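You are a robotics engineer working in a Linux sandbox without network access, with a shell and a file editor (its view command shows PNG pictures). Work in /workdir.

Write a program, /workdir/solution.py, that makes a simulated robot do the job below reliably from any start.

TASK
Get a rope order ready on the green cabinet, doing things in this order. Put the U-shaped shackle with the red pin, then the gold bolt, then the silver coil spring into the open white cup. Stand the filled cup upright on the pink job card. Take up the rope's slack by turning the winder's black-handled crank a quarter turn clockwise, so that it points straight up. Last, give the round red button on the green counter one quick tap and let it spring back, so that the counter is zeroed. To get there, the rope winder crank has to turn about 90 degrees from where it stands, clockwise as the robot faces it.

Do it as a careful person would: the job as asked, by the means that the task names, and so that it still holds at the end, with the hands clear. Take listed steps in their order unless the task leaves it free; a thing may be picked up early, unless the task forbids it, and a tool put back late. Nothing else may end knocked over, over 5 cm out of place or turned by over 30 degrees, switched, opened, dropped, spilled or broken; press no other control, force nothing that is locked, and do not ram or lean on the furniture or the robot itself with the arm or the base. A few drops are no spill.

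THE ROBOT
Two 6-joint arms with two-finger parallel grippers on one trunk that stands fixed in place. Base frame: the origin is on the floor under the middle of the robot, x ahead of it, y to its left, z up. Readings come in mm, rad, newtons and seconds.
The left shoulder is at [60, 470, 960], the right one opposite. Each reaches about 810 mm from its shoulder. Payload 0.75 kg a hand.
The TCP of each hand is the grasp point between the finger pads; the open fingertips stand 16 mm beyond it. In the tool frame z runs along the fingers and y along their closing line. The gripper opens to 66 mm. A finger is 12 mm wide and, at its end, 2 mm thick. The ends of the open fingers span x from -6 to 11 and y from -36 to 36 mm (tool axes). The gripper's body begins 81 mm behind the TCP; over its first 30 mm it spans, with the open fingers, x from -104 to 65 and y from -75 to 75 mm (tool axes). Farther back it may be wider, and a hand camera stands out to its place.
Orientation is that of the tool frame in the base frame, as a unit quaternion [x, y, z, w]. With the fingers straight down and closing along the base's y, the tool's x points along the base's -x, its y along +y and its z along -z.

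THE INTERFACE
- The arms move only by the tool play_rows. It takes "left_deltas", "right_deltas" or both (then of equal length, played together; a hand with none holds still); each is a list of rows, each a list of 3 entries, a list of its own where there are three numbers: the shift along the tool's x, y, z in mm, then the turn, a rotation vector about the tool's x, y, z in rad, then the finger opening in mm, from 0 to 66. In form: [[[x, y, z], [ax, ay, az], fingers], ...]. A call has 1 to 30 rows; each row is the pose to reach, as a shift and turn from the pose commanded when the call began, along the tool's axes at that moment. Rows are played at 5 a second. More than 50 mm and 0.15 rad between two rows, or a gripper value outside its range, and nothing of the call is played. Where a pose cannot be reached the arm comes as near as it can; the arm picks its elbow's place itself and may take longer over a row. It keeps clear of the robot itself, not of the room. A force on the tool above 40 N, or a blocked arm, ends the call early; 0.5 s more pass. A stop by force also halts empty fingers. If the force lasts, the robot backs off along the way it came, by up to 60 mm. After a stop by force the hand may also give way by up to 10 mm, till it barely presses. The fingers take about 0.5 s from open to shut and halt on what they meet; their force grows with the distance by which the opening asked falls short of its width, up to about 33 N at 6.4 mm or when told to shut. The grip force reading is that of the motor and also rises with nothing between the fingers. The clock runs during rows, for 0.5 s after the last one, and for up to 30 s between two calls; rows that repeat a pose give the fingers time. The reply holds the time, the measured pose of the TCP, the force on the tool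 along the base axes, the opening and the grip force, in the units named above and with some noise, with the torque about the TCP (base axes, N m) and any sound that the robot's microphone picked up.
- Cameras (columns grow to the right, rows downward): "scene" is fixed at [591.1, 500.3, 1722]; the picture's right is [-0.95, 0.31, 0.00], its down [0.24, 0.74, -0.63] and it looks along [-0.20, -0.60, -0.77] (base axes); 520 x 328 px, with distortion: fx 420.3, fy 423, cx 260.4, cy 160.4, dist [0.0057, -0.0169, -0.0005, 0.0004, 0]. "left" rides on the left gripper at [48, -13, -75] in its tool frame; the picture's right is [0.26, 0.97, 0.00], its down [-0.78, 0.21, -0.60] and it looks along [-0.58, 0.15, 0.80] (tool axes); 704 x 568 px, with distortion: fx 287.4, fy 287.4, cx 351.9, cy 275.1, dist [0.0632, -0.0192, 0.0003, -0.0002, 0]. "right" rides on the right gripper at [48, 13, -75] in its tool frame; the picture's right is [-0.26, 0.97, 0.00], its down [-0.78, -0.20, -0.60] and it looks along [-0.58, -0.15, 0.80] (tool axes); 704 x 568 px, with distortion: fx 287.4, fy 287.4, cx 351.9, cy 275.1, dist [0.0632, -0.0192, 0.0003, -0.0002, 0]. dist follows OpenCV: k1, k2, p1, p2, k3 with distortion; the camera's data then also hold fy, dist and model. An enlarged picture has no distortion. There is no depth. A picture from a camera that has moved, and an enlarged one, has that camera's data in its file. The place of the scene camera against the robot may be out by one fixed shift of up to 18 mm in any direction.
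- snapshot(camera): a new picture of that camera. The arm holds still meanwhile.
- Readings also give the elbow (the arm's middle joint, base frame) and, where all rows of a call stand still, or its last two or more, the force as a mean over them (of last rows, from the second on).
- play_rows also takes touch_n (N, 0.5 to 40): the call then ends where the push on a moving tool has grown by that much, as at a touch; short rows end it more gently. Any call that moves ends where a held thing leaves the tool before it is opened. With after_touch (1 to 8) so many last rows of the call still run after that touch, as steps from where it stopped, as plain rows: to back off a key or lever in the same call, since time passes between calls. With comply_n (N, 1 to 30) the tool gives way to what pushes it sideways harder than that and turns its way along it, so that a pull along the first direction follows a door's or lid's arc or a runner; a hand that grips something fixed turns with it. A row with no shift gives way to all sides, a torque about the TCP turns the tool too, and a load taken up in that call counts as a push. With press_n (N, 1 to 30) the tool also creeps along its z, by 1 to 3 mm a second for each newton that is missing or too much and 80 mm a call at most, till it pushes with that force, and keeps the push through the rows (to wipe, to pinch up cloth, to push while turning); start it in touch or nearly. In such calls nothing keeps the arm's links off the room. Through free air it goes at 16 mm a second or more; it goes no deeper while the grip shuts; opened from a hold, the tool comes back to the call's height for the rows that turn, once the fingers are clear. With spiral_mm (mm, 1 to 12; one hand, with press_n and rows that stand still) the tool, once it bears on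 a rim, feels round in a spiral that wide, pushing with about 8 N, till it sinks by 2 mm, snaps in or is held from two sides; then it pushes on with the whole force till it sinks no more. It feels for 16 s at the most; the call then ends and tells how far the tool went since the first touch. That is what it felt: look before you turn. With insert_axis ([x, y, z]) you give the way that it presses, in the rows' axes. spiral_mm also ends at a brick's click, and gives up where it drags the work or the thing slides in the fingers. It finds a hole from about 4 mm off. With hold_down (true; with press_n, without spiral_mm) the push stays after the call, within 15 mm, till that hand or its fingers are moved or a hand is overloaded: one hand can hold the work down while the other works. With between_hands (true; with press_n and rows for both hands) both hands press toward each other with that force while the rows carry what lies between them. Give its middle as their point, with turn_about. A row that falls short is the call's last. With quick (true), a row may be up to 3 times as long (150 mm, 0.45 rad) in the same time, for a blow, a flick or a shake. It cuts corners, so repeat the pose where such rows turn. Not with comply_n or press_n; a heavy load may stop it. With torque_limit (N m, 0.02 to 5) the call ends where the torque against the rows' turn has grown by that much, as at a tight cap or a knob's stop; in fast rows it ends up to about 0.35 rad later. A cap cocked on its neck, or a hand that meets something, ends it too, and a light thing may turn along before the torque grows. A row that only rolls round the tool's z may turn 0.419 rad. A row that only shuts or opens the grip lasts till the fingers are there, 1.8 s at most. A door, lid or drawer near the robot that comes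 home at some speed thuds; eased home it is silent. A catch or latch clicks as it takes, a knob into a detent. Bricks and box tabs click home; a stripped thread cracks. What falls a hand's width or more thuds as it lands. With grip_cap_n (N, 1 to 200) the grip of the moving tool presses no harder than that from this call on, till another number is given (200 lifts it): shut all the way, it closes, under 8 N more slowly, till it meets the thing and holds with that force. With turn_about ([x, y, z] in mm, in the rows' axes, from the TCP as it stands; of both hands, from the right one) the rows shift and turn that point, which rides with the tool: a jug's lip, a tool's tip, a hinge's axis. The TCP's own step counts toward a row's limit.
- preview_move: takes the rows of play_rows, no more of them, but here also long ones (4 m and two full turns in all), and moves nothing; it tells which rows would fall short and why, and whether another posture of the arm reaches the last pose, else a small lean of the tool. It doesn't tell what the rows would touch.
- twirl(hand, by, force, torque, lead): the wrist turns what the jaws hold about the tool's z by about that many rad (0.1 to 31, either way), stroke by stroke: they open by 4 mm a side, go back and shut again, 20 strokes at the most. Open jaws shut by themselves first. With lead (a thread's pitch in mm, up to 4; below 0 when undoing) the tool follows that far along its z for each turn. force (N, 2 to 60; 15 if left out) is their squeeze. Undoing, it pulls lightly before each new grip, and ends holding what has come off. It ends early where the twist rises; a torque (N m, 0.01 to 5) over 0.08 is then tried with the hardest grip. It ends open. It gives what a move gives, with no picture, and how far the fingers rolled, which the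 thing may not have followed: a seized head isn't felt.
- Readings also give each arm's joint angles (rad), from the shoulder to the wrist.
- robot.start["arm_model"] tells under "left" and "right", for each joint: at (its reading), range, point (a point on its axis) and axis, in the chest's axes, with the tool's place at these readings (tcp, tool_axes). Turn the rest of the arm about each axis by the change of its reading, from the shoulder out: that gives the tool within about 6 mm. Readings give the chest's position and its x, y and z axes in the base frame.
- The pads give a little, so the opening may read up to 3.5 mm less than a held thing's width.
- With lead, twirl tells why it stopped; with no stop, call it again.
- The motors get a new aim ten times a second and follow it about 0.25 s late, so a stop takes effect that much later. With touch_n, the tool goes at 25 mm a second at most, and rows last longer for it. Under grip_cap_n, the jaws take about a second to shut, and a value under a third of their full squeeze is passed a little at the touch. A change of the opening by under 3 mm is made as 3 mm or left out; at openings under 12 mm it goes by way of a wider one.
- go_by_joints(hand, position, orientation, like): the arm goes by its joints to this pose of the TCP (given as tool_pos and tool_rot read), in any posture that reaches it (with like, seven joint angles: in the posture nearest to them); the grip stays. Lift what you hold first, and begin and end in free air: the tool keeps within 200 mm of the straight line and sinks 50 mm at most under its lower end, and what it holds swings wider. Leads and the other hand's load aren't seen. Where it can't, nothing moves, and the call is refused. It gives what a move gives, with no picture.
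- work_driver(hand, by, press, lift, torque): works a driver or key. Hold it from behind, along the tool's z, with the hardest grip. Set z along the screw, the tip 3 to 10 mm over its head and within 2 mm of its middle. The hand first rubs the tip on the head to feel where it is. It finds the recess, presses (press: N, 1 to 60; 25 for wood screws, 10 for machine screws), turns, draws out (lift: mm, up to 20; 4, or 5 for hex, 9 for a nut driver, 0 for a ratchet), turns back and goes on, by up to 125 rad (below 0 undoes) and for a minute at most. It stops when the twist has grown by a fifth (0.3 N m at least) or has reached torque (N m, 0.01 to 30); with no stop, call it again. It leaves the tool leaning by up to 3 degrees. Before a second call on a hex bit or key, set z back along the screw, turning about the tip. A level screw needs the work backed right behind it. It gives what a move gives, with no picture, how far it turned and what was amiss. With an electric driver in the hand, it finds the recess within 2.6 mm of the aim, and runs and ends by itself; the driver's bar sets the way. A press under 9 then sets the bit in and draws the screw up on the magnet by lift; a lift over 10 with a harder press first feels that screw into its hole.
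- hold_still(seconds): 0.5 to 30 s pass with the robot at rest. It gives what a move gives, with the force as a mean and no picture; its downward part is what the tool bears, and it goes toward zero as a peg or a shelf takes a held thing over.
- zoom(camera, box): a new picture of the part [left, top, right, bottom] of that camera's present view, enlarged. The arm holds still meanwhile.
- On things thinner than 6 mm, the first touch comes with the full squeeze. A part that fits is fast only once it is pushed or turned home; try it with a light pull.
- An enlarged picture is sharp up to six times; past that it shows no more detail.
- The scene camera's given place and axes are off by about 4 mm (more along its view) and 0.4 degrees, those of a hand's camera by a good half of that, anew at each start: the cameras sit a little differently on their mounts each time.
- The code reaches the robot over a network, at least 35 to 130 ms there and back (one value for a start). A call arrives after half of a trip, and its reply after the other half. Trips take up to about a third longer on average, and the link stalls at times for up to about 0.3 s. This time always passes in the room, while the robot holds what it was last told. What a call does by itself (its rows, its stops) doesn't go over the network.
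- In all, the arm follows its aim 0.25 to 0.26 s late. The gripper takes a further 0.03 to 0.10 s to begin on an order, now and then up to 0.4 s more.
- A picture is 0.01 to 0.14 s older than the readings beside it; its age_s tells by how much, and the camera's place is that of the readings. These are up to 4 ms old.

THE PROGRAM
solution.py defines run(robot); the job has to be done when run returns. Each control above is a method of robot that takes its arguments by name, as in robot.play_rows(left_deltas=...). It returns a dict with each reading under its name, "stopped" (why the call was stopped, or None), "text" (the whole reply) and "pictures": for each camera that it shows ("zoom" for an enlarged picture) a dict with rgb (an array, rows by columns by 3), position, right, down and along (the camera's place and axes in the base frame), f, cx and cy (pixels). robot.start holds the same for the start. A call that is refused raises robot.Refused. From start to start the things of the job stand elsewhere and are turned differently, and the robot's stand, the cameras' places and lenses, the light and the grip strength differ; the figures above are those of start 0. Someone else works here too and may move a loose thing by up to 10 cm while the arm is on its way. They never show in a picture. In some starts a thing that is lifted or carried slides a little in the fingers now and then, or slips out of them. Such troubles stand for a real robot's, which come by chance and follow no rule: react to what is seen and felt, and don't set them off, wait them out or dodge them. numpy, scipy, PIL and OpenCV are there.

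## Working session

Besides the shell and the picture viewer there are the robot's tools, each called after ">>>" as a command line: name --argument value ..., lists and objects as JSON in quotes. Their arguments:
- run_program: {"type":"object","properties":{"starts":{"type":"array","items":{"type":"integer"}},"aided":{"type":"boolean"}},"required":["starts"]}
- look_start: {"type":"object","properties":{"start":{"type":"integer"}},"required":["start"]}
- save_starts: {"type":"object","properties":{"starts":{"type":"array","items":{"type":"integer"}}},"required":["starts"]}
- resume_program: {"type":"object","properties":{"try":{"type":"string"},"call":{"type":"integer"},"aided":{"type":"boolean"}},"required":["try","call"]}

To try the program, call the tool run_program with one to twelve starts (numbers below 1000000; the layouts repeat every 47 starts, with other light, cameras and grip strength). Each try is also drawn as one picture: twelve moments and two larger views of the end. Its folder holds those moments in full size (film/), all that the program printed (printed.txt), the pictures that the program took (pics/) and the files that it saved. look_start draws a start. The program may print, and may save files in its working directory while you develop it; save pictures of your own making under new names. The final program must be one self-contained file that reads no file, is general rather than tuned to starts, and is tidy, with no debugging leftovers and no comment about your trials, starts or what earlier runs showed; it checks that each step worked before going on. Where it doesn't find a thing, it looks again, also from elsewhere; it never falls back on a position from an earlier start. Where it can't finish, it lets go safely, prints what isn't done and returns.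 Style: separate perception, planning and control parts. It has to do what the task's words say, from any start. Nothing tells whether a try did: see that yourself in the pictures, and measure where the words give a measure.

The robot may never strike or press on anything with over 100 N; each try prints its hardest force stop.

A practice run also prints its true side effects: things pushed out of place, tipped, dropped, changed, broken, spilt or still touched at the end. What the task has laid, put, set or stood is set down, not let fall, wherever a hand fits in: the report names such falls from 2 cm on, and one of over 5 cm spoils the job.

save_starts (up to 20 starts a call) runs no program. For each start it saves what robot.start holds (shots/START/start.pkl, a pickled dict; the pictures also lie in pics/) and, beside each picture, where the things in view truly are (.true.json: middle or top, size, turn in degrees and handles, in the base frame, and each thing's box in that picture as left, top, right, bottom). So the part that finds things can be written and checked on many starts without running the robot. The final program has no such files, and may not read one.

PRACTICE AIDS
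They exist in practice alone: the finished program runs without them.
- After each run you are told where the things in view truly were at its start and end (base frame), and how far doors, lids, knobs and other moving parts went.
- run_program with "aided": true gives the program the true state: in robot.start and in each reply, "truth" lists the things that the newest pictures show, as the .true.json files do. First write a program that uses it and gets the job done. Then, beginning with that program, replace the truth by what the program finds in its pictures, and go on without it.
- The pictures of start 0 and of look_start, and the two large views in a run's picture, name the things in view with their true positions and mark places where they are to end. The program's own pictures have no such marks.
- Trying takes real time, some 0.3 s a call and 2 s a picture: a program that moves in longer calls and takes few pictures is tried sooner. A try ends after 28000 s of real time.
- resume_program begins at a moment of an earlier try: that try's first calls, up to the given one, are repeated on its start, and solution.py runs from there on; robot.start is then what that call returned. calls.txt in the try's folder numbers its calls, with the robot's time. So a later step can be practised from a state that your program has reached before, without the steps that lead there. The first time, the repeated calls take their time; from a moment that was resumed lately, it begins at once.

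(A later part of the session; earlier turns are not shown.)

```bash
cd /workdir && cat src/20_calib.py
```

```text
# ======================================================================================
# Perception: pictures, and where the cameras truly are
# ======================================================================================
class View:
    """An undistorted picture with the pose of its camera."""
    TOP_TINT = np.array([-0.04, -0.20, np.log(165)])

    def __init__(self, picture):
        self.f, self.centre = picture['f'], np.array([picture['cx'], picture['cy']])
        lens = np.array([[self.f, 0, picture['cx']], [0, picture.get('fy', self.f), picture['cy']], [0, 0, 1]])
        ideal = np.array([[self.f, 0, picture['cx']], [0, self.f, picture['cy']], [0, 0, 1]])
        raw = np.ascontiguousarray(picture['rgb'][..., :3], np.uint8)
        self.size = raw.shape[1::-1]
        maps = cv2.initUndistortRectifyMap(lens, np.array(picture.get('dist', np.zeros(5)), float), None,
                                           ideal, self.size, cv2.CV_32FC1)
        self.rgb = cv2.remap(raw, *maps, cv2.INTER_LINEAR, borderMode=cv2.BORDER_REPLICATE).astype(np.float32)
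        self.valid = (maps[0] > 1) & (maps[0] < self.size[0] - 2) & (maps[1] > 1) & (maps[1] < self.size[1] - 2)
        self.pos = np.array(picture['position'], float)
        self.rot = Rotation.from_matrix(np.array([picture[k] for k in ('right', 'down', 'along')]).T).as_matrix()
        self.tint = None

    def project(self, points):
        """Pixels of points (..., 3); those behind the camera land far outside the picture."""
        local = (points - self.pos) @ self.rot
        return np.clip(local[..., :2] / np.maximum(local[..., 2:], 0.5) * self.f + self.centre, -2e4, 2e4)

    def rays(self, pixels):
        flat = (pixels - self.centre) / self.f
        return unit(np.concatenate([flat, np.ones(flat.shape[:-1] + (1,))], -1)) @ self.rot.T

    def sample(self, image, pixels):
        """Values of an image at pixels (rows, columns, 2), zero outside it."""
        return cv2.remap(image.astype(np.float32, copy=False), pixels.astype(np.float32), None, cv2.INTER_LINEAR)

    def cover(self, bodies, margin):
        """Mask of the pixels that convex bodies, each given by its corners, hide."""
        mask = np.zeros(self.valid.shape, np.uint8)
        for corners in bodies:
            depth = (corners - self.pos) @ self.rot[:, 2] - 5
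            front, back = depth > 0, depth <= 0
            if front.any():
                share = (depth[front, None] / (depth[front, None] - depth[back]))[..., None]
                cut = corners[front, None] + share * (corners[back] - corners[front, None])
                pixels = self.project(np.vstack([corners[front], cut.reshape(-1, 3)]))
                cv2.fillConvexPoly(mask, cv2.convexHull(pixels.astype(np.int32)), 1)
        return cv2.dilate(mask, np.ones((2 * margin + 1,) * 2, np.uint8)) > 0

    def hide_fingers(self, pos, rot, opening):
        bodies = [np.vstack([finger_corners(a, side, opening), finger_corners(b, side, opening)]) @ rot.T + pos
                  for side in (1, -1) for a, b in zip(FINGER, FINGER[1:])]
        self.valid &= ~self.cover(bodies, 14)

    def balance(self, region, usual=None):
        """Set tint: each pixel's log red/green, log blue/green and log brightness against the cabinet's top.

        The top's own three values are sought in a region, near the usual ones if there are any, and returned.
        """
        log = np.log(cv2.GaussianBlur(self.rgb, (0, 0), 0.8) + 4)
        tint = np.dstack([log[..., 0] - log[..., 1], log[..., 2] - log[..., 1], log[..., 1]])
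        some = tint[region & self.valid][::5]
        some = some[some[:, 2] > np.log(70)]
        table = self.TOP_TINT if usual is None else usual
        for width in (0.11, 0.08, 0.06, 0.04) if usual is None else (0.05, 0.04):
            near = some[norm(some[:, :2] - table[:2]) < width]
            if len(near) > 300:
                table = np.median(near, 0)
        self.tint = (tint - table).astype(np.float32)
        return table

    def table_green(self):
        red, blue, light = np.moveaxis(self.tint, -1, 0)
        return (np.hypot(red / 0.07, blue / 0.09) < 1) & (light > -0.9) & (light < 0.4)


def squared_up(view, covariance):
    """The camera's true axes, and their covariance, from lines: furniture and walls run along the base axes."""
    grey = cv2.cvtColor(view.rgb, cv2.COLOR_RGB2GRAY).astype(np.uint8)
    found = cv2.createLineSegmentDetector(cv2.LSD_REFINE_STD, 0.8, 0.6, 1.0).detect(grey)[0]
    ends = np.zeros((0, 2, 2)) if found is None else found.reshape(-1, 2, 2).astype(float)
    ends = ends[norm(ends[:, 1] - ends[:, 0]) > 18]
    if not len(ends):
        return view.rot, np.eye(3)
    red, green, blue = np.moveaxis(view.rgb, -1, 0)
    card = ndimage.binary_dilation((red > 1.2 * green) & (blue > green) & (red > 110), iterations=5)
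    along = ends[:, :1] + np.linspace(0, 1, 9)[:, None] * (ends[:, 1:] - ends[:, :1])
    ends = ends[view.sample(view.valid & ~card, along).mean(1) > 0.7]
    rays, length = view.rays(ends), norm(ends[:, 1] - ends[:, 0])
    normals, sigma = unit(np.cross(rays[:, 0], rays[:, 1])), np.hypot(0.5 / length, 0.002)
    levers = np.sqrt(np.maximum(1 - unit(rays.sum(1)) ** 2, 0.03))

    whitened = grid(*[np.linspace(-3, 3, 19)] * 3)
    turns, blur = whitened @ np.linalg.cholesky(covariance).T, np.sqrt(np.trace(covariance) / 3) / 5
    score = -2 * (whitened ** 2).sum(1)
    for normal, lever, width, votes in zip(normals, levers, np.hypot(sigma, blur), np.sqrt(length)):
        score += votes * np.exp(-0.5 * (np.abs((normal + np.cross(turns, normal)) / lever).min(1) / width) ** 2)

    turn, each = from_rotvec(turns[score.argmax()]), np.arange(len(normals))
    for slack in (1, 0.6, 0.3, 0.15, 0, 0, 0):
        turned = normals @ turn.T
        axis = np.abs(turned / levers).argmin(1)
        angle, rows = (turned / levers)[each, axis], np.cross(turned, np.eye(3)[axis]) / levers[each, axis, None]
        width = np.hypot(sigma, slack * blur)
        weight = 1 / width ** 2 / (1 + (angle / (2 * width)) ** 2) ** 2
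        information = rows.T @ (weight[:, None] * rows) + np.eye(3) * 10
        turn = from_rotvec(-np.linalg.solve(information + np.linalg.inv(covariance), rows.T @ (weight * angle))) @ turn
    return turn @ view.rot, np.linalg.inv(information)


# Borders of the cabinet's green top: axis across, place, side where the green is, extent, what stands there.
BORDERS = [
    (1, CABINET.low[1], 1, (-165, 215), None),
    (1, CABINET.high[1], -1, (-165, 215), None),
    (0, CABINET.high[0], -1, (-435, 315), None),
    (0, PLATE.low[0], -1, (-98, 268), PLATE),
    (1, FLANGES.low[1], -1, (-17, 157), FLANGES),
    (1, FLANGES.high[1], 1, (-17, 157), FLANGES),
]


def strongest_steps(view, pixels, across, inside, usable, reach):
    """For each pixel, how far along `across` the nearest sharp step into the mask `inside` lies (nan: none)."""
    offsets = np.arange(-60, 61)
    strips = pixels[:, None] + offsets[:, None] * across[:, None]
    ahead, behind = [ndimage.correlate1d(view.sample(inside, strips), k / k.sum(), mode='nearest')
                     for k in (1.0 * (np.arange(-8, 9) > 3), 1.0 * (np.arange(-6, 7) < 0))]
    step = norm(ndimage.gaussian_filter1d(view.sample(view.rgb, strips), 1.0, axis=1, order=1))
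    good = ((step == ndimage.maximum_filter1d(step, 7)) & (step > 3) & (ahead > 0.75) & (behind < 0.25)
            & (ndimage.minimum_filter1d(view.sample(usable, strips), 15) > 0.99) & (np.abs(offsets) < reach[:, None]))
    best = np.where(good, np.abs(offsets), 99).argmin(1).clip(1, len(offsets) - 2)
    each = np.arange(len(pixels))
    before, top, after = (step[each, best + k] for k in (-1, 0, 1))
    place = offsets[best] + 0.5 * (before - after) / np.minimum(before - 2 * top + after, -1e-6)
    return np.where(good[each, best], place, np.nan)


def border_marks(view, doubt):
    """Marks on the borders of the top, sought within `doubt` mm of where they should show.

    A mark is a point and a direction of a known line, and a pixel at which that line is seen.
    """
    green = view.table_green().astype(np.float32)
    usable = (view.valid & ~view.cover([s.outline() for s in WINDER], 6)).astype(np.float32)
    marks = []
    for axis, place, side, extent, solid in BORDERS:
        from_green = (view.pos[axis] - place) * side > 0
        points = np.zeros((int(np.ptp(extent) / 3), 3))
        points[:, axis], points[:, 1 - axis] = place, np.linspace(*extent, len(points))
        points[:, 2] = TOP if from_green or not solid else solid.high[2]
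        way = np.cross(np.eye(3)[axis] * side, Z)
        points = points[(view.sample(usable, view.project(points)[None])[0] > 0.99) & (norm(points - view.pos) < 560)]
        if len(points) < 12 or not (from_green or solid):
            continue
        pixels = view.project(points)
        along = unit(view.project(points + way) - pixels)
        across = np.c_[along[:, 1], -along[:, 0]]
        scale = view.f / ((points - view.pos) @ view.rot[:, 2])
        found = strongest_steps(view, pixels, across, green, usable, 3 + doubt * scale) / scale
        agree = np.abs(found[:, None] - found) < 1.2
        run = (pixels - pixels[0]) @ along[0]
        chosen = agree[agree.sum(1).argmax()]
        for _ in range(3):
            if chosen.sum() >= 12:
                line = np.polyval(np.polyfit(run[chosen], (found * scale)[chosen], 1), run)
                chosen = np.abs(found * scale - line) < 1.0
        if chosen.sum() >= max(12, 0.5 * np.isfinite(found).sum()):
            ends = np.flatnonzero(chosen)[[chosen.sum() // 6, -1 - chosen.sum() // 6]]
            marks += [(points[i], way, pixels[i] + line[i] * across[i]) for i in ends]
    return marks


def button_marks(view, doubt):
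    """Marks through the red button, if it shows whole."""
    body = Rod(BUTTON, BUTTON + 12 * X, 8)
    if (body.middle - view.pos) @ view.rot[:, 2] < 50 or view.pos[0] > BUTTON[0] - 30:
        return []
    expected = cv2.moments(cv2.convexHull(view.project(body.outline()).astype(np.float32)))
    centre = np.array([expected['m10'], expected['m01']]) / expected['m00']
    _, labels, stats, centres = cv2.connectedComponentsWithStats((view.tint[..., 0] > 0.55).astype(np.uint8))
    edge = np.unique(labels[ndimage.binary_dilation(~view.valid, iterations=2)])
    for label in np.argsort(norm(centres - centre)):
        near = norm(centres[label] - centre) < (doubt + 3) * view.f / norm(body.middle - view.pos)
        if near and label not in edge and 0.75 < stats[label, cv2.CC_STAT_AREA] / expected['m00'] < 1.3:
            pixel = view.project(body.middle) + centres[label] - centre
            return [(body.middle, Y, pixel), (body.middle, Z, pixel)]
    return []


def fingertip_marks(view, pos, rot, opening):
    """Marks through the corners of the fingertips, in the tool frame; the tool is at pos, rot for the view."""
    marks, dark = [], np.log(view.rgb.max(2) + 20)
    for side in (1, -1):
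        outline = np.array([TIP_CORNER, TIP_CORNER - 12 * X, TIP_CORNER + [7, 15, -36]]) + opening / 2 * Y
        outline[:, 1] *= side
        corner, *edges = view.project(outline @ rot.T + pos)
        first, second = unit(np.array(edges) - corner)
        share = grid(*[np.arange(-12, 13)] * 2)[:, ::-1] @ np.linalg.inv([first, second])
        wedge = 1 / (1 + np.exp(2 * share.min(1).reshape(25, 25).astype(np.float32)))
        left, top = corner.astype(int) - 34
        match = cv2.matchTemplate(dark[top:top + 69, left:left + 69], wedge, cv2.TM_CCOEFF_NORMED)
        match = cv2.resize(match, None, fx=5, fy=5, interpolation=cv2.INTER_CUBIC)
        _, best, _, place = cv2.minMaxLoc(match)
        if best > 0.93:
            pixel = (np.array(place) - 2) / 5 + [left + 12, top + 12]
            marks += [(outline[0], X, pixel), (outline[0], Y, pixel)]
    return marks


def find_station(views):
    """Rough place of the station in the base frame, from the outline of the green top."""
    cell = 5.0
    xs, ys = np.arange(0, 1000, cell), np.arange(-950, 800, cell)
    cells = grid(xs, ys, [TOP]).reshape(len(xs), len(ys), 3)
    tx, ty = np.arange(-170, 261, cell), np.arange(-480, 361, cell)
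    places = grid(tx, ty, [TOP]).reshape(len(tx), len(ty), 3)
    free = (CABINET.distance(places) <= 0) & (FLANGES.distance(places) > 0)
    template = np.where(free, np.exp(-ndimage.distance_transform_edt(free) * cell / 25), -1.5).astype(np.float32)
    score = 0
    for view in views:
        pixels = view.project(cells)
        view.balance(view.cover([grid((200, 800), (-700, 550), [TOP])], 0))
        green = view.sample(view.table_green() & view.valid, pixels)
        score = score + cv2.matchTemplate(green, template, cv2.TM_CCORR)
    i, j = np.unravel_index(score.argmax(), score.shape)
    return np.array([xs[i] - tx[0] - 8, ys[j] - ty[0], 0.0])


class Calibration:
    """Turns an arm's readings into true poses in the station frame, learning from every picture.

    Unknowns: six joint offsets, the shift to the station frame, the camera's shift and turn on its mount.
    """
    SPREAD = np.r_[np.radians([0.8, 0.4, 0.4, 3, 3, 3]), 15, 15, 4, 2.5, 2.5, 2.5, np.radians([0.25] * 3)]

    def __init__(self, kin, q, view):
        self.kin = kin
        pos, rot = kin.forward(q)
        self.mount = (rot.T @ (view.pos - pos), rot.T @ view.rot)
        self.expected, self.state = np.zeros((2, len(self.SPREAD)))
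        self.covariance = np.diag(self.SPREAD ** 2)
        self.postures, self.axes, self.marks, self.tops = [], [], [], []

    def start_at(self, station):
        """Set the station's rough place in the base frame."""
        self.expected[6:9] = self.state[6:9] = -station

    def links(self, q):
        elbow, wrist, pos, rot = self.kin.links(q + self.state[:6])
        return elbow + self.state[6:9], wrist + self.state[6:9], pos + self.state[6:9], rot

    def tool(self, q):
        return self.links(q)[2:]

    def joints(self, pos, rot):
        """The readings at which the tool truly has this pose."""
        return self.kin.inverse(pos - self.state[6:9], rot) - self.state[:6]

    def camera(self, q, states):
        """Camera poses (states, postures, ...). The tool frame stands in as one more, last posture."""
        pos, rot = self.kin.forward(q + states[:, None, :6])
        pos = np.concatenate([pos + states[:, None, 6:9], np.zeros_like(pos[:, :1])], 1)
        rot = np.concatenate([rot, np.broadcast_to(np.eye(3), rot[:, :1].shape)], 1)
        return (pos + np.einsum('spij,sj->spi', rot, self.mount[0] + states[:, 9:12]),
                rot @ (from_rotvec(states[:, 12:]) @ self.mount[1])[:, None])

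    def nudged(self):
        """The state, and then the state with each unknown changed a little."""
        return self.state + np.vstack([np.zeros_like(self.SPREAD), np.diag(self.SPREAD) * 1e-4])

    def place(self, view):
        """Give a view its camera's pose and the doubt in it; returns the covariance of its shift and turn."""
        pos, rot = (a[:, 0] for a in self.camera(view.q[None], self.nudged()))
        view.pos, view.rot = pos[0], rot[0]
        rows = np.c_[pos[1:] - pos[0], to_rotvec(rot[1:] @ rot[0].T)].T / self.SPREAD * 1e4
        covariance = rows @ self.covariance @ rows.T
        view.doubt = np.sqrt(np.linalg.eigvalsh(covariance[:3, :3])[-1])
        return covariance

    def level(self, picture, opening):
        """Learn from the fingertips and the straight lines in a picture of this arm's camera; returns its view."""
        view = View(picture)
        rot = view.rot @ self.mount[1].T
        pos = view.pos - rot @ self.mount[0]
        view.q, view.number = self.kin.inverse(pos, rot), len(self.postures)
        view.hide_fingers(pos, rot, opening)
        if opening > 60:
            self.add_marks(view, -1, fingertip_marks(view, pos, rot, opening))
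        axes, covariance = squared_up(view, self.place(view)[3:, 3:] + np.eye(3) * np.radians(0.5) ** 2)
        self.postures.append(view.q)
        self.axes.append((axes, np.linalg.cholesky(np.linalg.inv(covariance + np.eye(3) * np.radians(0.12) ** 2)).T))
        self.solve()
        self.place(view)
        return view

    def anchor(self, view):
        """Learn from the station's borders and button in a levelled view."""
        self.place(view)
        top = view.cover([CABINET.outline()[1::2]], 0) & ~view.cover([PLATE.outline(), FLANGES.outline()], 3)
        self.tops.append(view.balance(top, np.median(self.tops, 0) if len(self.tops) > 2 else None))
        view.marks = border_marks(view, 6 + 3 * view.doubt) + button_marks(view, 6 + 3 * view.doubt)
        self.add_marks(view, view.number, view.marks)
        self.solve()
        self.place(view)

    def add_marks(self, view, posture, marks):
        for point, way, pixel in marks:
            sigma = 1.5 / view.f if posture < 0 else np.hypot(0.6 / view.f, 0.8 / norm(point - view.pos))
            self.marks.append((posture, point, way, view.rays(pixel) @ view.rot, sigma))

    def misfits(self, states):
        """How far all that was seen is from what these states predict, in standard deviations."""
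        pos, rot = self.camera(np.array(self.postures), states)
        axes, whiten = map(np.array, zip(*self.axes))
        turns = to_rotvec((axes @ np.swapaxes(rot[:, :-1], -1, -2)).reshape(-1, 3, 3)).reshape(len(states), -1, 3)
        misfits = np.einsum('pij,spj->spi', whiten, turns).reshape(len(states), -1)
        if not self.marks:
            return misfits
        posture, point, way, ray, sigma = map(np.array, zip(*self.marks))
        normal = unit(np.cross(point - pos[:, posture], way))
        return np.c_[misfits, np.einsum('smi,smij,mj->sm', normal, rot[:, posture], ray) / sigma]

    def solve(self):
        for tolerance in (30, 15, 8, 5, 3, 2.5, 2.5):
            misfits = self.misfits(self.nudged())
            rows, weight = (misfits[1:] - misfits[0]).T * 1e4, 1 / (1 + (misfits[0] / tolerance) ** 2) ** 2
            covariance = np.linalg.inv(rows.T @ (weight[:, None] * rows) + np.eye(len(self.state)))
            pull = rows.T @ (weight * misfits[0]) + (self.state - self.expected) / self.SPREAD
            self.state = self.state - self.SPREAD * (covariance @ pull)
        self.covariance = covariance * np.outer(self.SPREAD, self.SPREAD)
```

```bash
cd /workdir && cat src/25_things.py
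```

```text
# ======================================================================================
# Perception: the loose things
# ======================================================================================
def cone(height, foot, top):
    return np.vstack([Rod((0, 0, 0), Z * 0.01, foot).outline(), Rod(Z * height, Z * (height - 0.01), top).outline()])


@dataclass(eq=False)
class Kind:
    """A kind of thing. Its own frame has x along it and the origin on the surface under its middle."""
    name: str
    colour: str
    outline: np.ndarray         # corners of the convex part that has this colour
    rods: tuple = ()            # its whole body: start, end, radius
    round: bool = False


SHACKLE = Kind('shackle', 'red', Rod((-24.5, -26, 6), (-24.5, 26, 6), 5.5).outline(),
               (((-24.5, -26, 6), (-24.5, 26, 6), 6), ((-20, -17, 5), (14, -17, 5), 5),
                ((-20, 17, 5), (14, 17, 5), 5), ((14, -17, 5), (26, -6, 5), 5), ((14, 17, 5), (26, 6, 5), 5)))
BOLT = Kind('bolt', 'gold', Rod((-31, 0, 8), (31, 0, 8), 6).outline(),
            (((-32, 0, 9), (32, 0, 9), 10),))
SPRING = Kind('spring', 'silver', Rod((-26, 0, 10.5), (26, 0, 10.5), 7.5).outline(),
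              (((-28, 0, 10), (28, 0, 10), 10),))
CUP = Kind('cup', 'white', cone(60, 50, 55), (((0, 0, 0), (0, 0, 60), 55),), True)
FILTER = Kind('oil filter', 'white', cone(72, 37, 35), (((0, 0, 0), (0, 0, 76), 39),), True)
CARD = Kind('card', 'pink', grid((-63.5, 63.5), (-38, 38), [1.5]))
LOST = 100.0


@dataclass(eq=False)
class Thing:
    kind: Kind
    pos: np.ndarray
    yaw: float = 0.0
    seen: float = 1.0           # the share of it that was in view
    error: float = 0.0          # how far off its place may be; LOST when it is no longer there

    def placed(self, points):
        return np.array(points, float) @ about(2, self.yaw).T + self.pos

    def solids(self):
        return [Rod(*self.placed([start, end]), radius) for start, end, radius in self.kind.rods]


def colour_masks(view):
    """For each colour, the pixels that have it and those that plainly do not."""
    red, blue, light = np.moveaxis(view.tint, -1, 0)
    neutral = np.abs(red - 0.03) < 0.12
    masks = {'red': (red > 0.55) & (blue < 0.25) & (blue > -0.3) & (light > -1.9),
             'gold': (red > -0.03) & (red < 0.6) & (blue < -0.22) & (light > -1.2),
             'pink': (red > 0.09) & (red < 0.6) & (red + 2 * blue > 0.62) & (blue > 0.18) & (light > -0.9)}
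    masks['silver'] = neutral & ~masks['pink'] & (cv2.GaussianBlur(blue, (0, 0), 1.2) > 0.05) & (light > -1.3)
    masks = {name: (mask, ~mask) for name, mask in masks.items()}
    masks['gold'] = (masks['gold'][0], (light < 0.12) | (blue > 0.03))
    coloured = view.table_green() | (np.abs(red) > 0.2) | (blue < -0.08) | masks['pink'][0]
    masks['white'] = (neutral & ~masks['pink'][0] & (blue > 0.07) & (light > -0.6), coloured)
    return masks


class Finder:
    """Finds things in a view by fitting their outlines to the pixels of their colour."""
    # By colour: the least share of the outline that has it, and of the margin that shows the top or the card.
    NEEDED = {'red': (0.7, 0.3), 'gold': (0.7, 0.35), 'silver': (0.68, 0.5), 'pink': (0.86, 0.15), 'white': (0.87, 0.1)}

    def __init__(self, view, hidden):
        self.view, self.masks = view, colour_masks(view)
        self.free = view.valid & ~view.cover([s.outline() for s in WINDER] + hidden, 3)
        self.bare = (view.cover([grid((-175, 220), (-445, 320), (TOP, TOP + 15))], 0)
                     & ~view.cover([PLATE.outline(), FLANGES.outline()], 2))
        self.ground = view.table_green() | self.masks['pink'][0]

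    def evidence(self, kind, others):
        """1 where a pixel has the thing's colour, -1 where it plainly has not, else 0; and the pixels in view."""
        in_view = self.free & ~self.view.cover([s.outline() for other in others for s in other.solids()], 2)
        own, other = self.masks[kind.colour]
        if kind.colour == 'silver':
            in_view &= self.bare
        return np.where(in_view, own * 1.0 - (other & ~own), 0).astype(np.float32), in_view

    def silhouette(self, thing, image, margin=0):
        """An image's values inside the thing's outline, or in a margin round it; and the outline's area."""
        hull = cv2.convexHull(self.view.project(thing.placed(thing.kind.outline)).astype(np.float32))[:, 0]
        low = np.clip(hull.min(0) - margin - 1, 0, self.view.size).astype(int)
        high = np.clip(hull.max(0) + margin + 2, 0, self.view.size).astype(int)
        window = image[low[1]:high[1], low[0]:high[0]]
        mask = np.zeros(window.shape, np.uint8)
        if mask.size:
            cv2.fillConvexPoly(mask, ((hull - low) * 8).astype(np.int32), 1, cv2.LINE_8, 3)
            if margin:
                mask = cv2.dilate(mask, np.ones((2 * margin + 1,) * 2, np.uint8)) - mask
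        return window[mask > 0], max(cv2.contourArea(hull), 1)

    def seeds(self, kind, evidence):
        """The places on the top that show most of the colour."""
        xs, ys = np.arange(-177, 205, 3.0), np.arange(-447, 316, 3.0)
        cells = grid(xs, ys, [TOP + kind.outline[:, 2].mean()]).reshape(len(xs), len(ys), 3)
        width = np.ptp(kind.outline[:, :2], axis=0).min() / 3
        shown = self.view.sample(evidence > 0, self.view.project(cells))
        score = cv2.GaussianBlur(shown, (0, 0), 0.4 * width) - 0.6 * cv2.GaussianBlur(shown, (0, 0), width)
        peaks = (score == ndimage.maximum_filter(score, int(width) + 9)) & (score > 0.12)
        return cells[peaks][np.argsort(-score[peaks])[:5]]

    def fit(self, kind, seed, evidence):
        """The thing's best fitting pose near a seed."""
        middle = kind.outline.mean(0) * [1, 1, 0]

        def posed(p):
            return Thing(kind, at_height(p, TOP) - about(2, p[2] / 30) @ middle, p[2] / 30)

        def score(p):
            return self.silhouette(posed(p), evidence)[0].sum()

        yaws = [0] if kind.round else np.arange(0, np.pi, 0.3)
        pose = max((np.r_[seed[:2], 30 * yaw] for yaw in yaws), key=score)
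        ways = [way for way in grid((-1, 0, 1), (-1, 0, 1), [0] if kind.round else (-1, 0, 1)) if 0 < way @ way < 3]
        best = score(pose)
        for step in (8, 4, 2, 1, 0.5):
            for _ in range(8):
                scores = [score(pose + step * way) for way in ways]
                if max(scores) <= best:
                    break
                pose, best = pose + step * ways[np.argmax(scores)], max(scores)
        return self.turn_shackle(posed(pose)) if kind is SHACKLE else posed(pose)

    def turn_shackle(self, shackle):
        """Choose the side of the pin on which the silver bow lies."""
        other = Thing(SHACKLE, shackle.placed([-49, 0, 0]), shackle.yaw + np.pi)
        bow = np.vstack([np.linspace(start, end, 12) for start, end, _ in SHACKLE.rods[1:]])
        silver = np.where(self.free, (self.masks['silver'][0] & self.bare) * 2 - 1, 0)
        return max((shackle, other), key=lambda t: self.view.sample(silver, self.view.project(t.placed(bow))[None]).sum())

    def rate(self, thing, evidence, in_view):
        """How well a fitted thing matches, 0 for not at all. Also sets how much of it is seen, and its error."""
        inside, area = self.silhouette(thing, evidence)
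        margin = int(np.sqrt(area) / 6) + 3
        around, ground = (self.silhouette(thing, image, margin)[0] for image in (evidence, self.ground))
        hits, ray = (inside > 0).sum(), self.view.pos - thing.pos
        thing.seen = min(self.silhouette(thing, in_view)[0].sum() / area, 1)
        blur = ray @ ray / ray[2] / 150
        thing.error = blur + 60 * max(0.85 - thing.seen, 0) + self.view.doubt
        if hits < max(50, 0.4 * thing.seen * area) or thing.seen < 0.4 or not 0 < blur < 9:
            return 0
        fill, spill = hits / np.count_nonzero(inside), (around > 0).sum() / max(np.count_nonzero(around), 1)
        thing.dbg = (fill, spill, ground.mean())
        enough = np.greater((fill, ground.mean()), self.NEEDED[thing.kind.colour]).all()
        return (fill - 2 * spill) * np.sqrt(thing.seen) * (enough and spill < 0.16 and CABINET.distance(thing.pos) < 5)

    def find(self, kind, others):
        """The best match for a kind of thing, or None. `others` are things known to be in this view."""
        evidence, in_view = self.evidence(kind, others)
        things = [self.fit(kind, seed, evidence) for seed in self.seeds(kind, evidence)]
        rates = [self.rate(thing, evidence, in_view) for thing in things]
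        return things[np.argmax(rates)] if any(rates) else None

    def rules_out(self, thing, others):
        """Whether the place of a thing is plainly in view, and empty."""
        inside, area = self.silhouette(thing, self.evidence(thing.kind, others)[0])
        return (inside < 0).sum() > 0.6 * area > 100 and thing.error < 6


def crank_solids(angle):
    """The crank's arm and its handle. The angle is 0 with the handle on the left and grows clockwise."""
    end = PIVOT + CRANK_RADIUS * about(0, angle) @ Y
    return [Rod(PIVOT - 4 * X, end - 4 * X, 9), Rod(end - 80 * X, end - 10 * X, 11)]


class World:
    """What is known of the crank and of the things that lie on the top."""

    def __init__(self):
        self.lying = [CUP, FILTER, SHACKLE, BOLT, CARD, SPRING]
        self.things, self.in_sight = {}, set()
        self.crank = 0.0

    def others(self, *kinds):
        return [thing for kind, thing in self.things.items() if kind not in kinds and thing.error < LOST]

    def solids(self, *without):
        fixed = [FLANGES, PLATE] + WINDER + SURROUNDINGS + ([] if 'crank' in without else crank_solids(self.crank))
        return fixed + [solid for thing in self.others(*without) for solid in thing.solids()]

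    def update(self, view, hidden):
        """Take in a view; `hidden` holds the corners of what the hand carries."""
        finder = Finder(view, hidden + [solid.outline() for solid in crank_solids(self.crank)])
        self.in_sight = set()
        for kind in self.lying:
            old, new = self.things.get(kind), finder.find(kind, self.others(kind))
            if old and new and old.error < LOST and norm(new.pos - old.pos) < old.error + new.error + 2:
                self.things[kind] = new if new.error < 1.5 * old.error + 1 else old
            elif new and new.seen > (0.55 if old else 0.75):
                self.things[kind] = new
            else:
                if old and finder.rules_out(old, self.others(kind)):
                    old.error = LOST
                continue
            self.in_sight.add(kind)
```

```bash
cd /workdir && cat src/30_plan.py src/35_moves.py
```

```text
# ======================================================================================
# Planning
# ======================================================================================
DOWN = np.diag([-1.0, 1.0, -1.0])
NO_LOAD = np.zeros((0, 4))
# Balls (x, y, z, radius) round the gripper's body in the tool frame, with some room to spare.
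BODY = np.array([(0, y, -90, 28) for y in range(-60, 61, 20)]
                + [(-88, 0, -117, 38), (-52, 0, -117, 38), (52, 0, -84, 28), (25, 0, -100, 30)]
                + [(0, 0, z, 44) for z in (-130, -165, -200)], float)


def tool_axes(yaw, pitch=0.0, roll=0.0, spin=0.0):
    """Fingers down, leaning by pitch toward yaw and by roll to its left, and spun about their own axis."""
    return about(2, yaw) @ about(0, roll) @ about(1, -np.asarray(pitch)) @ about(2, spin) @ DOWN


def finger_points(opening):
    """Points on the surface of both fingers in the tool frame."""
    sections = np.stack([np.interp([-16, -11, -5, 3, 12, 22, 34, 48, 64], -FINGER[:, 0], c) for c in FINGER.T], 1)
    points = []
    for section, side in itertools.product(sections, (1, -1)):
        corners = finger_corners(section, side, opening)
        points += [corners, (corners[:2] + corners[2:]) / 2]
    return np.vstack(points)


class Planner:
    """Reach and clearance of one arm among the given solids. A load is a set of balls in the tool frame."""

    def __init__(self, calibration, solids, load=NO_LOAD):
        self.calibration, self.solids, self.load = calibration, solids, load
        kin = calibration.kin
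        self.shoulder = kin.shoulder + calibration.state[6:9]
        self.low = np.maximum(kin.low + 0.12, [-1.9, -1.2, 0.42, -2.2, 0.25, -2.9])
        self.high = np.minimum(kin.high - 0.10, [1.9, 1.2, 2.75, 2.2, 2.2, 2.9])

    def joints(self, pos, rot):
        return self.calibration.joints(pos, rot)

    def bearing(self, point):
        offset = point - self.shoulder
        return np.arctan2(offset[1], offset[0])

    def in_reach(self, q):
        return ((q > self.low) & (q < self.high)).all(-1)

    def strain(self, q):
        """A cost that grows near the ends of the joints, the straight elbow and the straight wrist."""
        near = np.maximum(1 - np.minimum(q - self.low, self.high - q) / [0.3, 0.2, 0.45, 0.9, 0.4, 0.4], 0)
        return (near ** 2).sum(-1)

    def clearance(self, q, opening, on_top=False):
        """Least distance to anything for joint angles (n, 6); on_top lets fingers and load touch the top."""
        elbow, wrist, pos, rot = self.calibration.links(q)
        points = finger_points(opening)
        balls = np.vstack([np.c_[points, np.zeros(len(points))], self.load, BODY])
        arm = [wrist + share * (elbow - wrist) for share in np.linspace(0.15, 1, 7)]
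        centres = np.concatenate([np.einsum('nij,kj->nki', rot, balls[:, :3]) + pos[:, None], np.stack(arm, 1)], 1)
        radii = np.r_[balls[:, 3], np.full(len(arm), 48.0)]
        gaps = CABINET.distance(centres) - radii
        if on_top:
            gaps[:, :len(points) + len(self.load)] = np.inf
        for solid in self.solids:
            gaps = np.minimum(gaps, solid.distance(centres) - radii)
        return gaps.min(1)

    def choose(self, stages, cost, opening, wanted, least, on_top=False):
        """Index of the best of n candidates, each with joint angles for some stages (stages, n, 6).

        Clearance under `wanted` costs extra and under `least` rules a candidate out. Gives (None, inf) for none.
        """
        cost = np.where(self.in_reach(stages).all(0), cost + self.strain(stages).max(0), np.inf)
        order = np.argsort(cost)[:np.isfinite(cost).sum()]
        best = (None, np.inf)
        for batch in np.array_split(order, len(order) // 40 + 1):
            if not len(batch) or cost[batch[0]] >= best[1]:
                break
            gap = np.min([self.clearance(q[batch], opening, on_top) for q in stages], 0)
            total = np.where(gap >= least, cost[batch] + 3 * np.maximum(1 - gap / wanted, 0) ** 2, np.inf)
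            if total.min() < best[1]:
                best = (batch[total.argmin()], total.min())
        return best

    def sweep(self, *corners):
        """Joint angles in small steps along straight joint-space lines."""
        path = [corners[0][None]]
        for a, b in zip(corners, corners[1:]):
            steps = int(np.abs((b - a) * [3, 3, 2, 1, 1, 1]).max() / 0.08) + 1
            path.append(np.linspace(a, b, steps + 1)[1:])
        return np.vstack(path)

    def route(self, start, goal, opening):
        """The shortest clear way between two postures, lifting and drawing back as needed, or None."""
        def escapes(q):
            pos, rot = self.calibration.tool(q)
            back = -heading(self.bearing(pos))
            shifts = np.array([up * Z + out * back for up in (0, 30, 70, 130, 200) for out in (0, 60, 130, 220)])
            postures = self.joints(pos + shifts, rot)
            return [q] + list(postures[1:][self.in_reach(postures[1:])])

        def length(corners):
            return norm(np.diff(self.calibration.tool(np.array(corners))[0], axis=0)).sum()

        ends = self.clearance(np.array([start, goal]), opening)
        ways = sorted(([start, a, b, goal] for a in escapes(start) for b in escapes(goal)), key=length)
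        for margin in (25, 12, 4):
            for corners in ways[:150]:
                path = self.sweep(*corners)
                pos = self.calibration.tool(path)[0]
                needed = np.minimum(np.minimum(ends[0] + 0.2 * norm(pos - pos[0]), ends[1] + 0.2 * norm(pos - pos[-1]))
                                    - 3, margin)
                if (self.clearance(path, opening) >= needed).all():
                    return path
        return None

    def look_at(self, target, distance, now, opening, pitch=0.15, side=0.0):
        """A posture that points the fingers at a target from about this far, or None."""
        yaw, lean, spin, far = grid(self.bearing(target) + np.radians(np.arange(-60, 61, 15)),
                                    np.radians(np.arange(-8, 75, 8)), np.radians([-30, 0, 30]),
                                    distance * np.array([0.85, 1, 1.25, 1.6, 2.1])).T
        rot = tool_axes(yaw, lean, spin=spin)
        q = self.joints(target - far[:, None] * rot[..., 2], rot)
        cost = (2 * (lean - pitch) ** 2 + (yaw - self.bearing(target) - side) ** 2 + spin ** 2
                + 2 * np.log(far / distance) ** 2 + 0.02 * ((q - now) ** 2).sum(1))
        index, _ = self.choose(q[None], cost, opening, 40, 22)
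        return None if index is None else q[index]

    def rest_near(self, place, opening):
        """A posture with the hand drawn in and hanging as near to a place as it can, or None."""
        yaw, out, z = grid(np.radians(np.arange(-60, 81, 10)), [200, 240, 280, 330], [1110, 1150]).T
        pos = at_height(self.shoulder, 0) + out[:, None] * heading(yaw) + z[:, None] * Z
        q = self.joints(pos, tool_axes(yaw))
        index, _ = self.choose(q[None], (norm(pos - place) / 150) ** 2, opening, 50, 25)
        return None if index is None else q[index]



@dataclass
class Hold:
    """How a part is held: where along it, how wide the fingers open before and after, and how wide it is."""
    place: float
    height: float
    before: float
    width: float
    after: float


HOLDS = {SHACKLE: Hold(-2, 5, 60, 42, 48), BOLT: Hold(0, 8, 32, 12, 20), SPRING: Hold(0, 10, 38, 19, 27)}
CUP_FLOOR, CUP_RIM = TOP + 3, TOP + 60
PINCH_OPENING = 28.0


class CupInside:
    """The cup's wall as it meets what comes in from above."""

    def __init__(self, cup):
        self.centre = cup.pos

    def distance(self, points):
        height = points[..., 2] - CUP_RIM
        gap = 52 + np.minimum(height, 0) / 12 - norm(points[..., :2] - self.centre[:2])
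        return np.where(height < 0, gap, np.hypot(height, np.maximum(gap, 0)))


def balls_of(thing):
    """Balls that fill a thing."""
    if thing.kind is CUP:
        ring = heading(np.linspace(0, 2 * np.pi, 16, endpoint=False))
        rings = [np.c_[thing.pos + radius * ring + height * Z, np.full(16, 10)] for radius, height in ((42, 10), (46, 52))]
        return np.vstack(rings + [np.r_[thing.pos + 25 * Z, 25]])
    return np.vstack([np.c_[np.linspace(*thing.placed([start, end]), 9)[1:-1], np.full(7, radius)]
                      for start, end, radius in thing.kind.rods])


def angles(*degrees):
    return np.radians(degrees)


def lowest(rot, balls):
    """Height of the lowest point of balls in the tool frame over the TCP, for orientations (n, 3, 3)."""
    return (rot[:, 2] @ balls[:, :3].T - balls[:, 3]).min(1)


def best_of(planner, stages, cost, opening, wanted, least):
    """Index and cost of the best candidate; each stage holds one pose of every candidate."""
    q = np.stack([planner.joints(stage.pos, stage.rot) for stage in stages])
    return planner.choose(q, cost, opening, wanted, least, on_top=True)


def plan_grasp(planner, part, now):
    """A pose and an opening for taking a part off the top, and the part's balls in the hand; or None."""
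    hold = HOLDS[part.kind]
    flip, skew, pitch, roll, slide, gap = grid(
        (0, np.pi), angles(0, -12, 12, -24, 24), angles(*range(-50, 51, 10)), angles(0, -10, 10, -20, 20),
        (0, -9, 9), (-0.5, 5) if hold.height > 8 else [-0.5]).T
    rot = tool_axes(part.yaw + flip + skew, pitch, roll)
    pos = part.placed([hold.place, 0, 0]) + slide[:, None] * heading(part.yaw) - rot @ (TIP - hold.height * Z)
    cost = ((pitch / 0.55) ** 2 + (roll / 0.25) ** 2 + (skew / 0.27) ** 2 + (slide / 12) ** 2 + 0.3 * (gap > 0)
            + 0.15 * planner.joints(pos, rot)[:, 5] ** 2 + 0.5 * (1 - rot[:, :, 0] @ now[:, 0]))
    for opening in (hold.before, hold.before - 8):
        tips = np.vstack([finger_corners(FINGER[0], side, opening) for side in (1, -1)])
        pos[:, 2] = TOP + gap - (rot[:, 2] @ tips.T).min(1)
        poses = Pose(pos, rot)
        index, _ = best_of(planner, [poses, poses.back(25), poses.back(60)], cost, opening, 8, 2)
        if index is not None:
            aligned = Thing(part.kind, part.pos, part.yaw + skew[index])
            load = poses[index].local(balls_of(aligned))
            load[:, 1] -= load[:, 1].mean()
            return poses[index], opening, load
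    return None


def plan_filling(planner, cup, opening):
    """The pose at which the load rests on the cup's floor, and its cost; the planner knows the cup's inside."""
    turn, pitch, roll, ahead = grid(angles(*range(-165, 166, 15)), angles(*range(-25, 26, 5)), angles(0, -8, 8),
                                    (-8, -4, 0, 4, 8, 12, 16)).T
    bearing = planner.bearing(cup.pos)
    rot = tool_axes(bearing + turn, pitch, roll)
    pos = cup.pos + ahead[:, None] * heading(bearing) - rot @ TIP
    pos[:, 2] = CUP_FLOOR - lowest(rot, planner.load)
    tips = np.vstack([finger_corners(FINGER[0], side, opening) for side in (1, -1)])
    pos[:, 2] = np.maximum(pos[:, 2], CUP_FLOOR + 1 - (rot[:, 2] @ tips.T).min(1))
    drop = (pos[:, 2] + rot[:, 2] @ planner.load[:, :3].mean(0)) - CUP_FLOOR - planner.load[:, 3].mean()
    poses = Pose(pos + 8 * Z, rot)
    cost = (pitch / 0.5) ** 2 + (roll / 0.25) ** 2 + (ahead / 25) ** 2 + 0.25 * turn ** 2 + (drop / 14) ** 2
    index, cost = best_of(planner, [poses, poses.back(40), poses.back(75)], cost, opening, 9, 0)
    return (None, cost) if index is None else (Pose(pos[index], rot[index]), cost)


def plan_pinch(planner, cup, goal):
    """Poses for taking the cup by its wall and for standing it at a goal, and their cost."""
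    place, flip, pitch, swing = grid(angles(*range(0, 360, 10)), (1, -1), angles(*range(-60, 61, 10)),
                                     angles(0, -30, 30, -60, 60)).T
    rot = tool_axes(place + flip * np.pi / 2, pitch, flip / 12)
    depth = 24 - 7 * np.abs(pitch)
    middle = cup.pos + (53.5 - depth / 24)[:, None] * heading(place) + (60 - depth / 2)[:, None] * Z
    take = Pose(middle - rot @ TIP + (depth / 2 / np.cos(pitch))[:, None] * rot[..., 2], rot)
    turn = about(2, planner.bearing(goal) - planner.bearing(cup.pos) + swing)
    stand = Pose(goal + np.einsum('nij,nj->ni', turn, take.pos - cup.pos), turn @ rot)
    spin = planner.joints(take.pos, take.rot)[:, 5]
    stages = [take, take.back(50), take.shifted(25 * Z), stand, stand.back(50), stand.shifted(25 * Z)]
    index, cost = best_of(planner, stages, (pitch / 0.5) ** 2 + 0.3 * swing ** 2 + 0.2 * spin ** 2, PINCH_OPENING, 15, 4)
    return (None, None, cost) if index is None else (take[index], stand[index], cost)


def free_places(solids, card, radius):
    """Places on the top, and how much room a round thing has at each."""
    places = grid(np.arange(-150 + radius, 215 - radius, 8), np.arange(-425 + radius, 100, 8), [TOP])
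    room = np.min([solid.distance(places + height * Z) for solid in solids for height in (3, 10, 60)], 0)
    on_card = Box((-63.5, 63.5), (-38, 38), (-1, 1)).distance((places - card.pos) @ about(2, card.yaw))
    return places, room - radius, on_card - radius


def plan_crank(planner, start, end):
    """The pose for holding the crank's handle at angle `start` that can follow it to `end`, and its cost."""
    slant, lean, flip = grid(angles(0, -20, 20, -40, 40, 180, 160, 200), angles(*range(15, 91, 15)), (0, np.pi)).T
    rot = about(0, start + slant - np.pi / 2) @ tool_axes(0.0, lean, spin=flip)
    middle = PIVOT + CRANK_RADIUS * about(0, start) @ Y - 50 * X
    hold = Pose(middle - rot @ (TIP - 14 * Z), rot)
    stages = [hold.turned(about(0, share * (end - start)), PIVOT) for share in np.linspace(0, 1, 7)]
    stages += [stages[0].back(55), stages[-1].back(55)]
    q = np.stack([planner.joints(stage.pos, stage.rot) for stage in stages])
    swept = np.abs(np.diff(q[:7], axis=0)).sum(0)
    cost = 2 * np.sin(slant) ** 2 + (lean - 0.8) ** 2 + 0.1 * (swept ** 2).sum(1)
    index, cost = planner.choose(q, cost, 50, 15, 5)
    return (None, cost) if index is None else (hold[index], cost)


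def plan_tap(planner):
    """The pose at which the shut fingertips just touch the button, and its cost."""
    yaw, pitch, spin = grid(angles(*range(-45, 46, 15)), angles(*range(35, 81, 9)), angles(0, -45, 45, -90, 90)).T
    rot = tool_axes(yaw, pitch, spin=spin)
    tips = rot @ np.vstack([finger_corners(FINGER[0], side, 0) for side in (1, -1)]).T
    lead = np.exp(tips[:, 0] / 2)
    pos = BUTTON - np.einsum('nik,nk->ni', tips, lead / lead.sum(1, keepdims=True))
    pos[:, 0] = BUTTON[0] - tips[:, 0].max(1)
    poses = Pose(pos, rot)
    cost = 3 * (1 - rot[:, 0, 2]) + 0.3 * spin ** 2
    index, cost = best_of(planner, [poses, poses.shifted(-40 * X)], cost, 0, 14, 6)
    return (None, cost) if index is None else (poses[index], cost)
```

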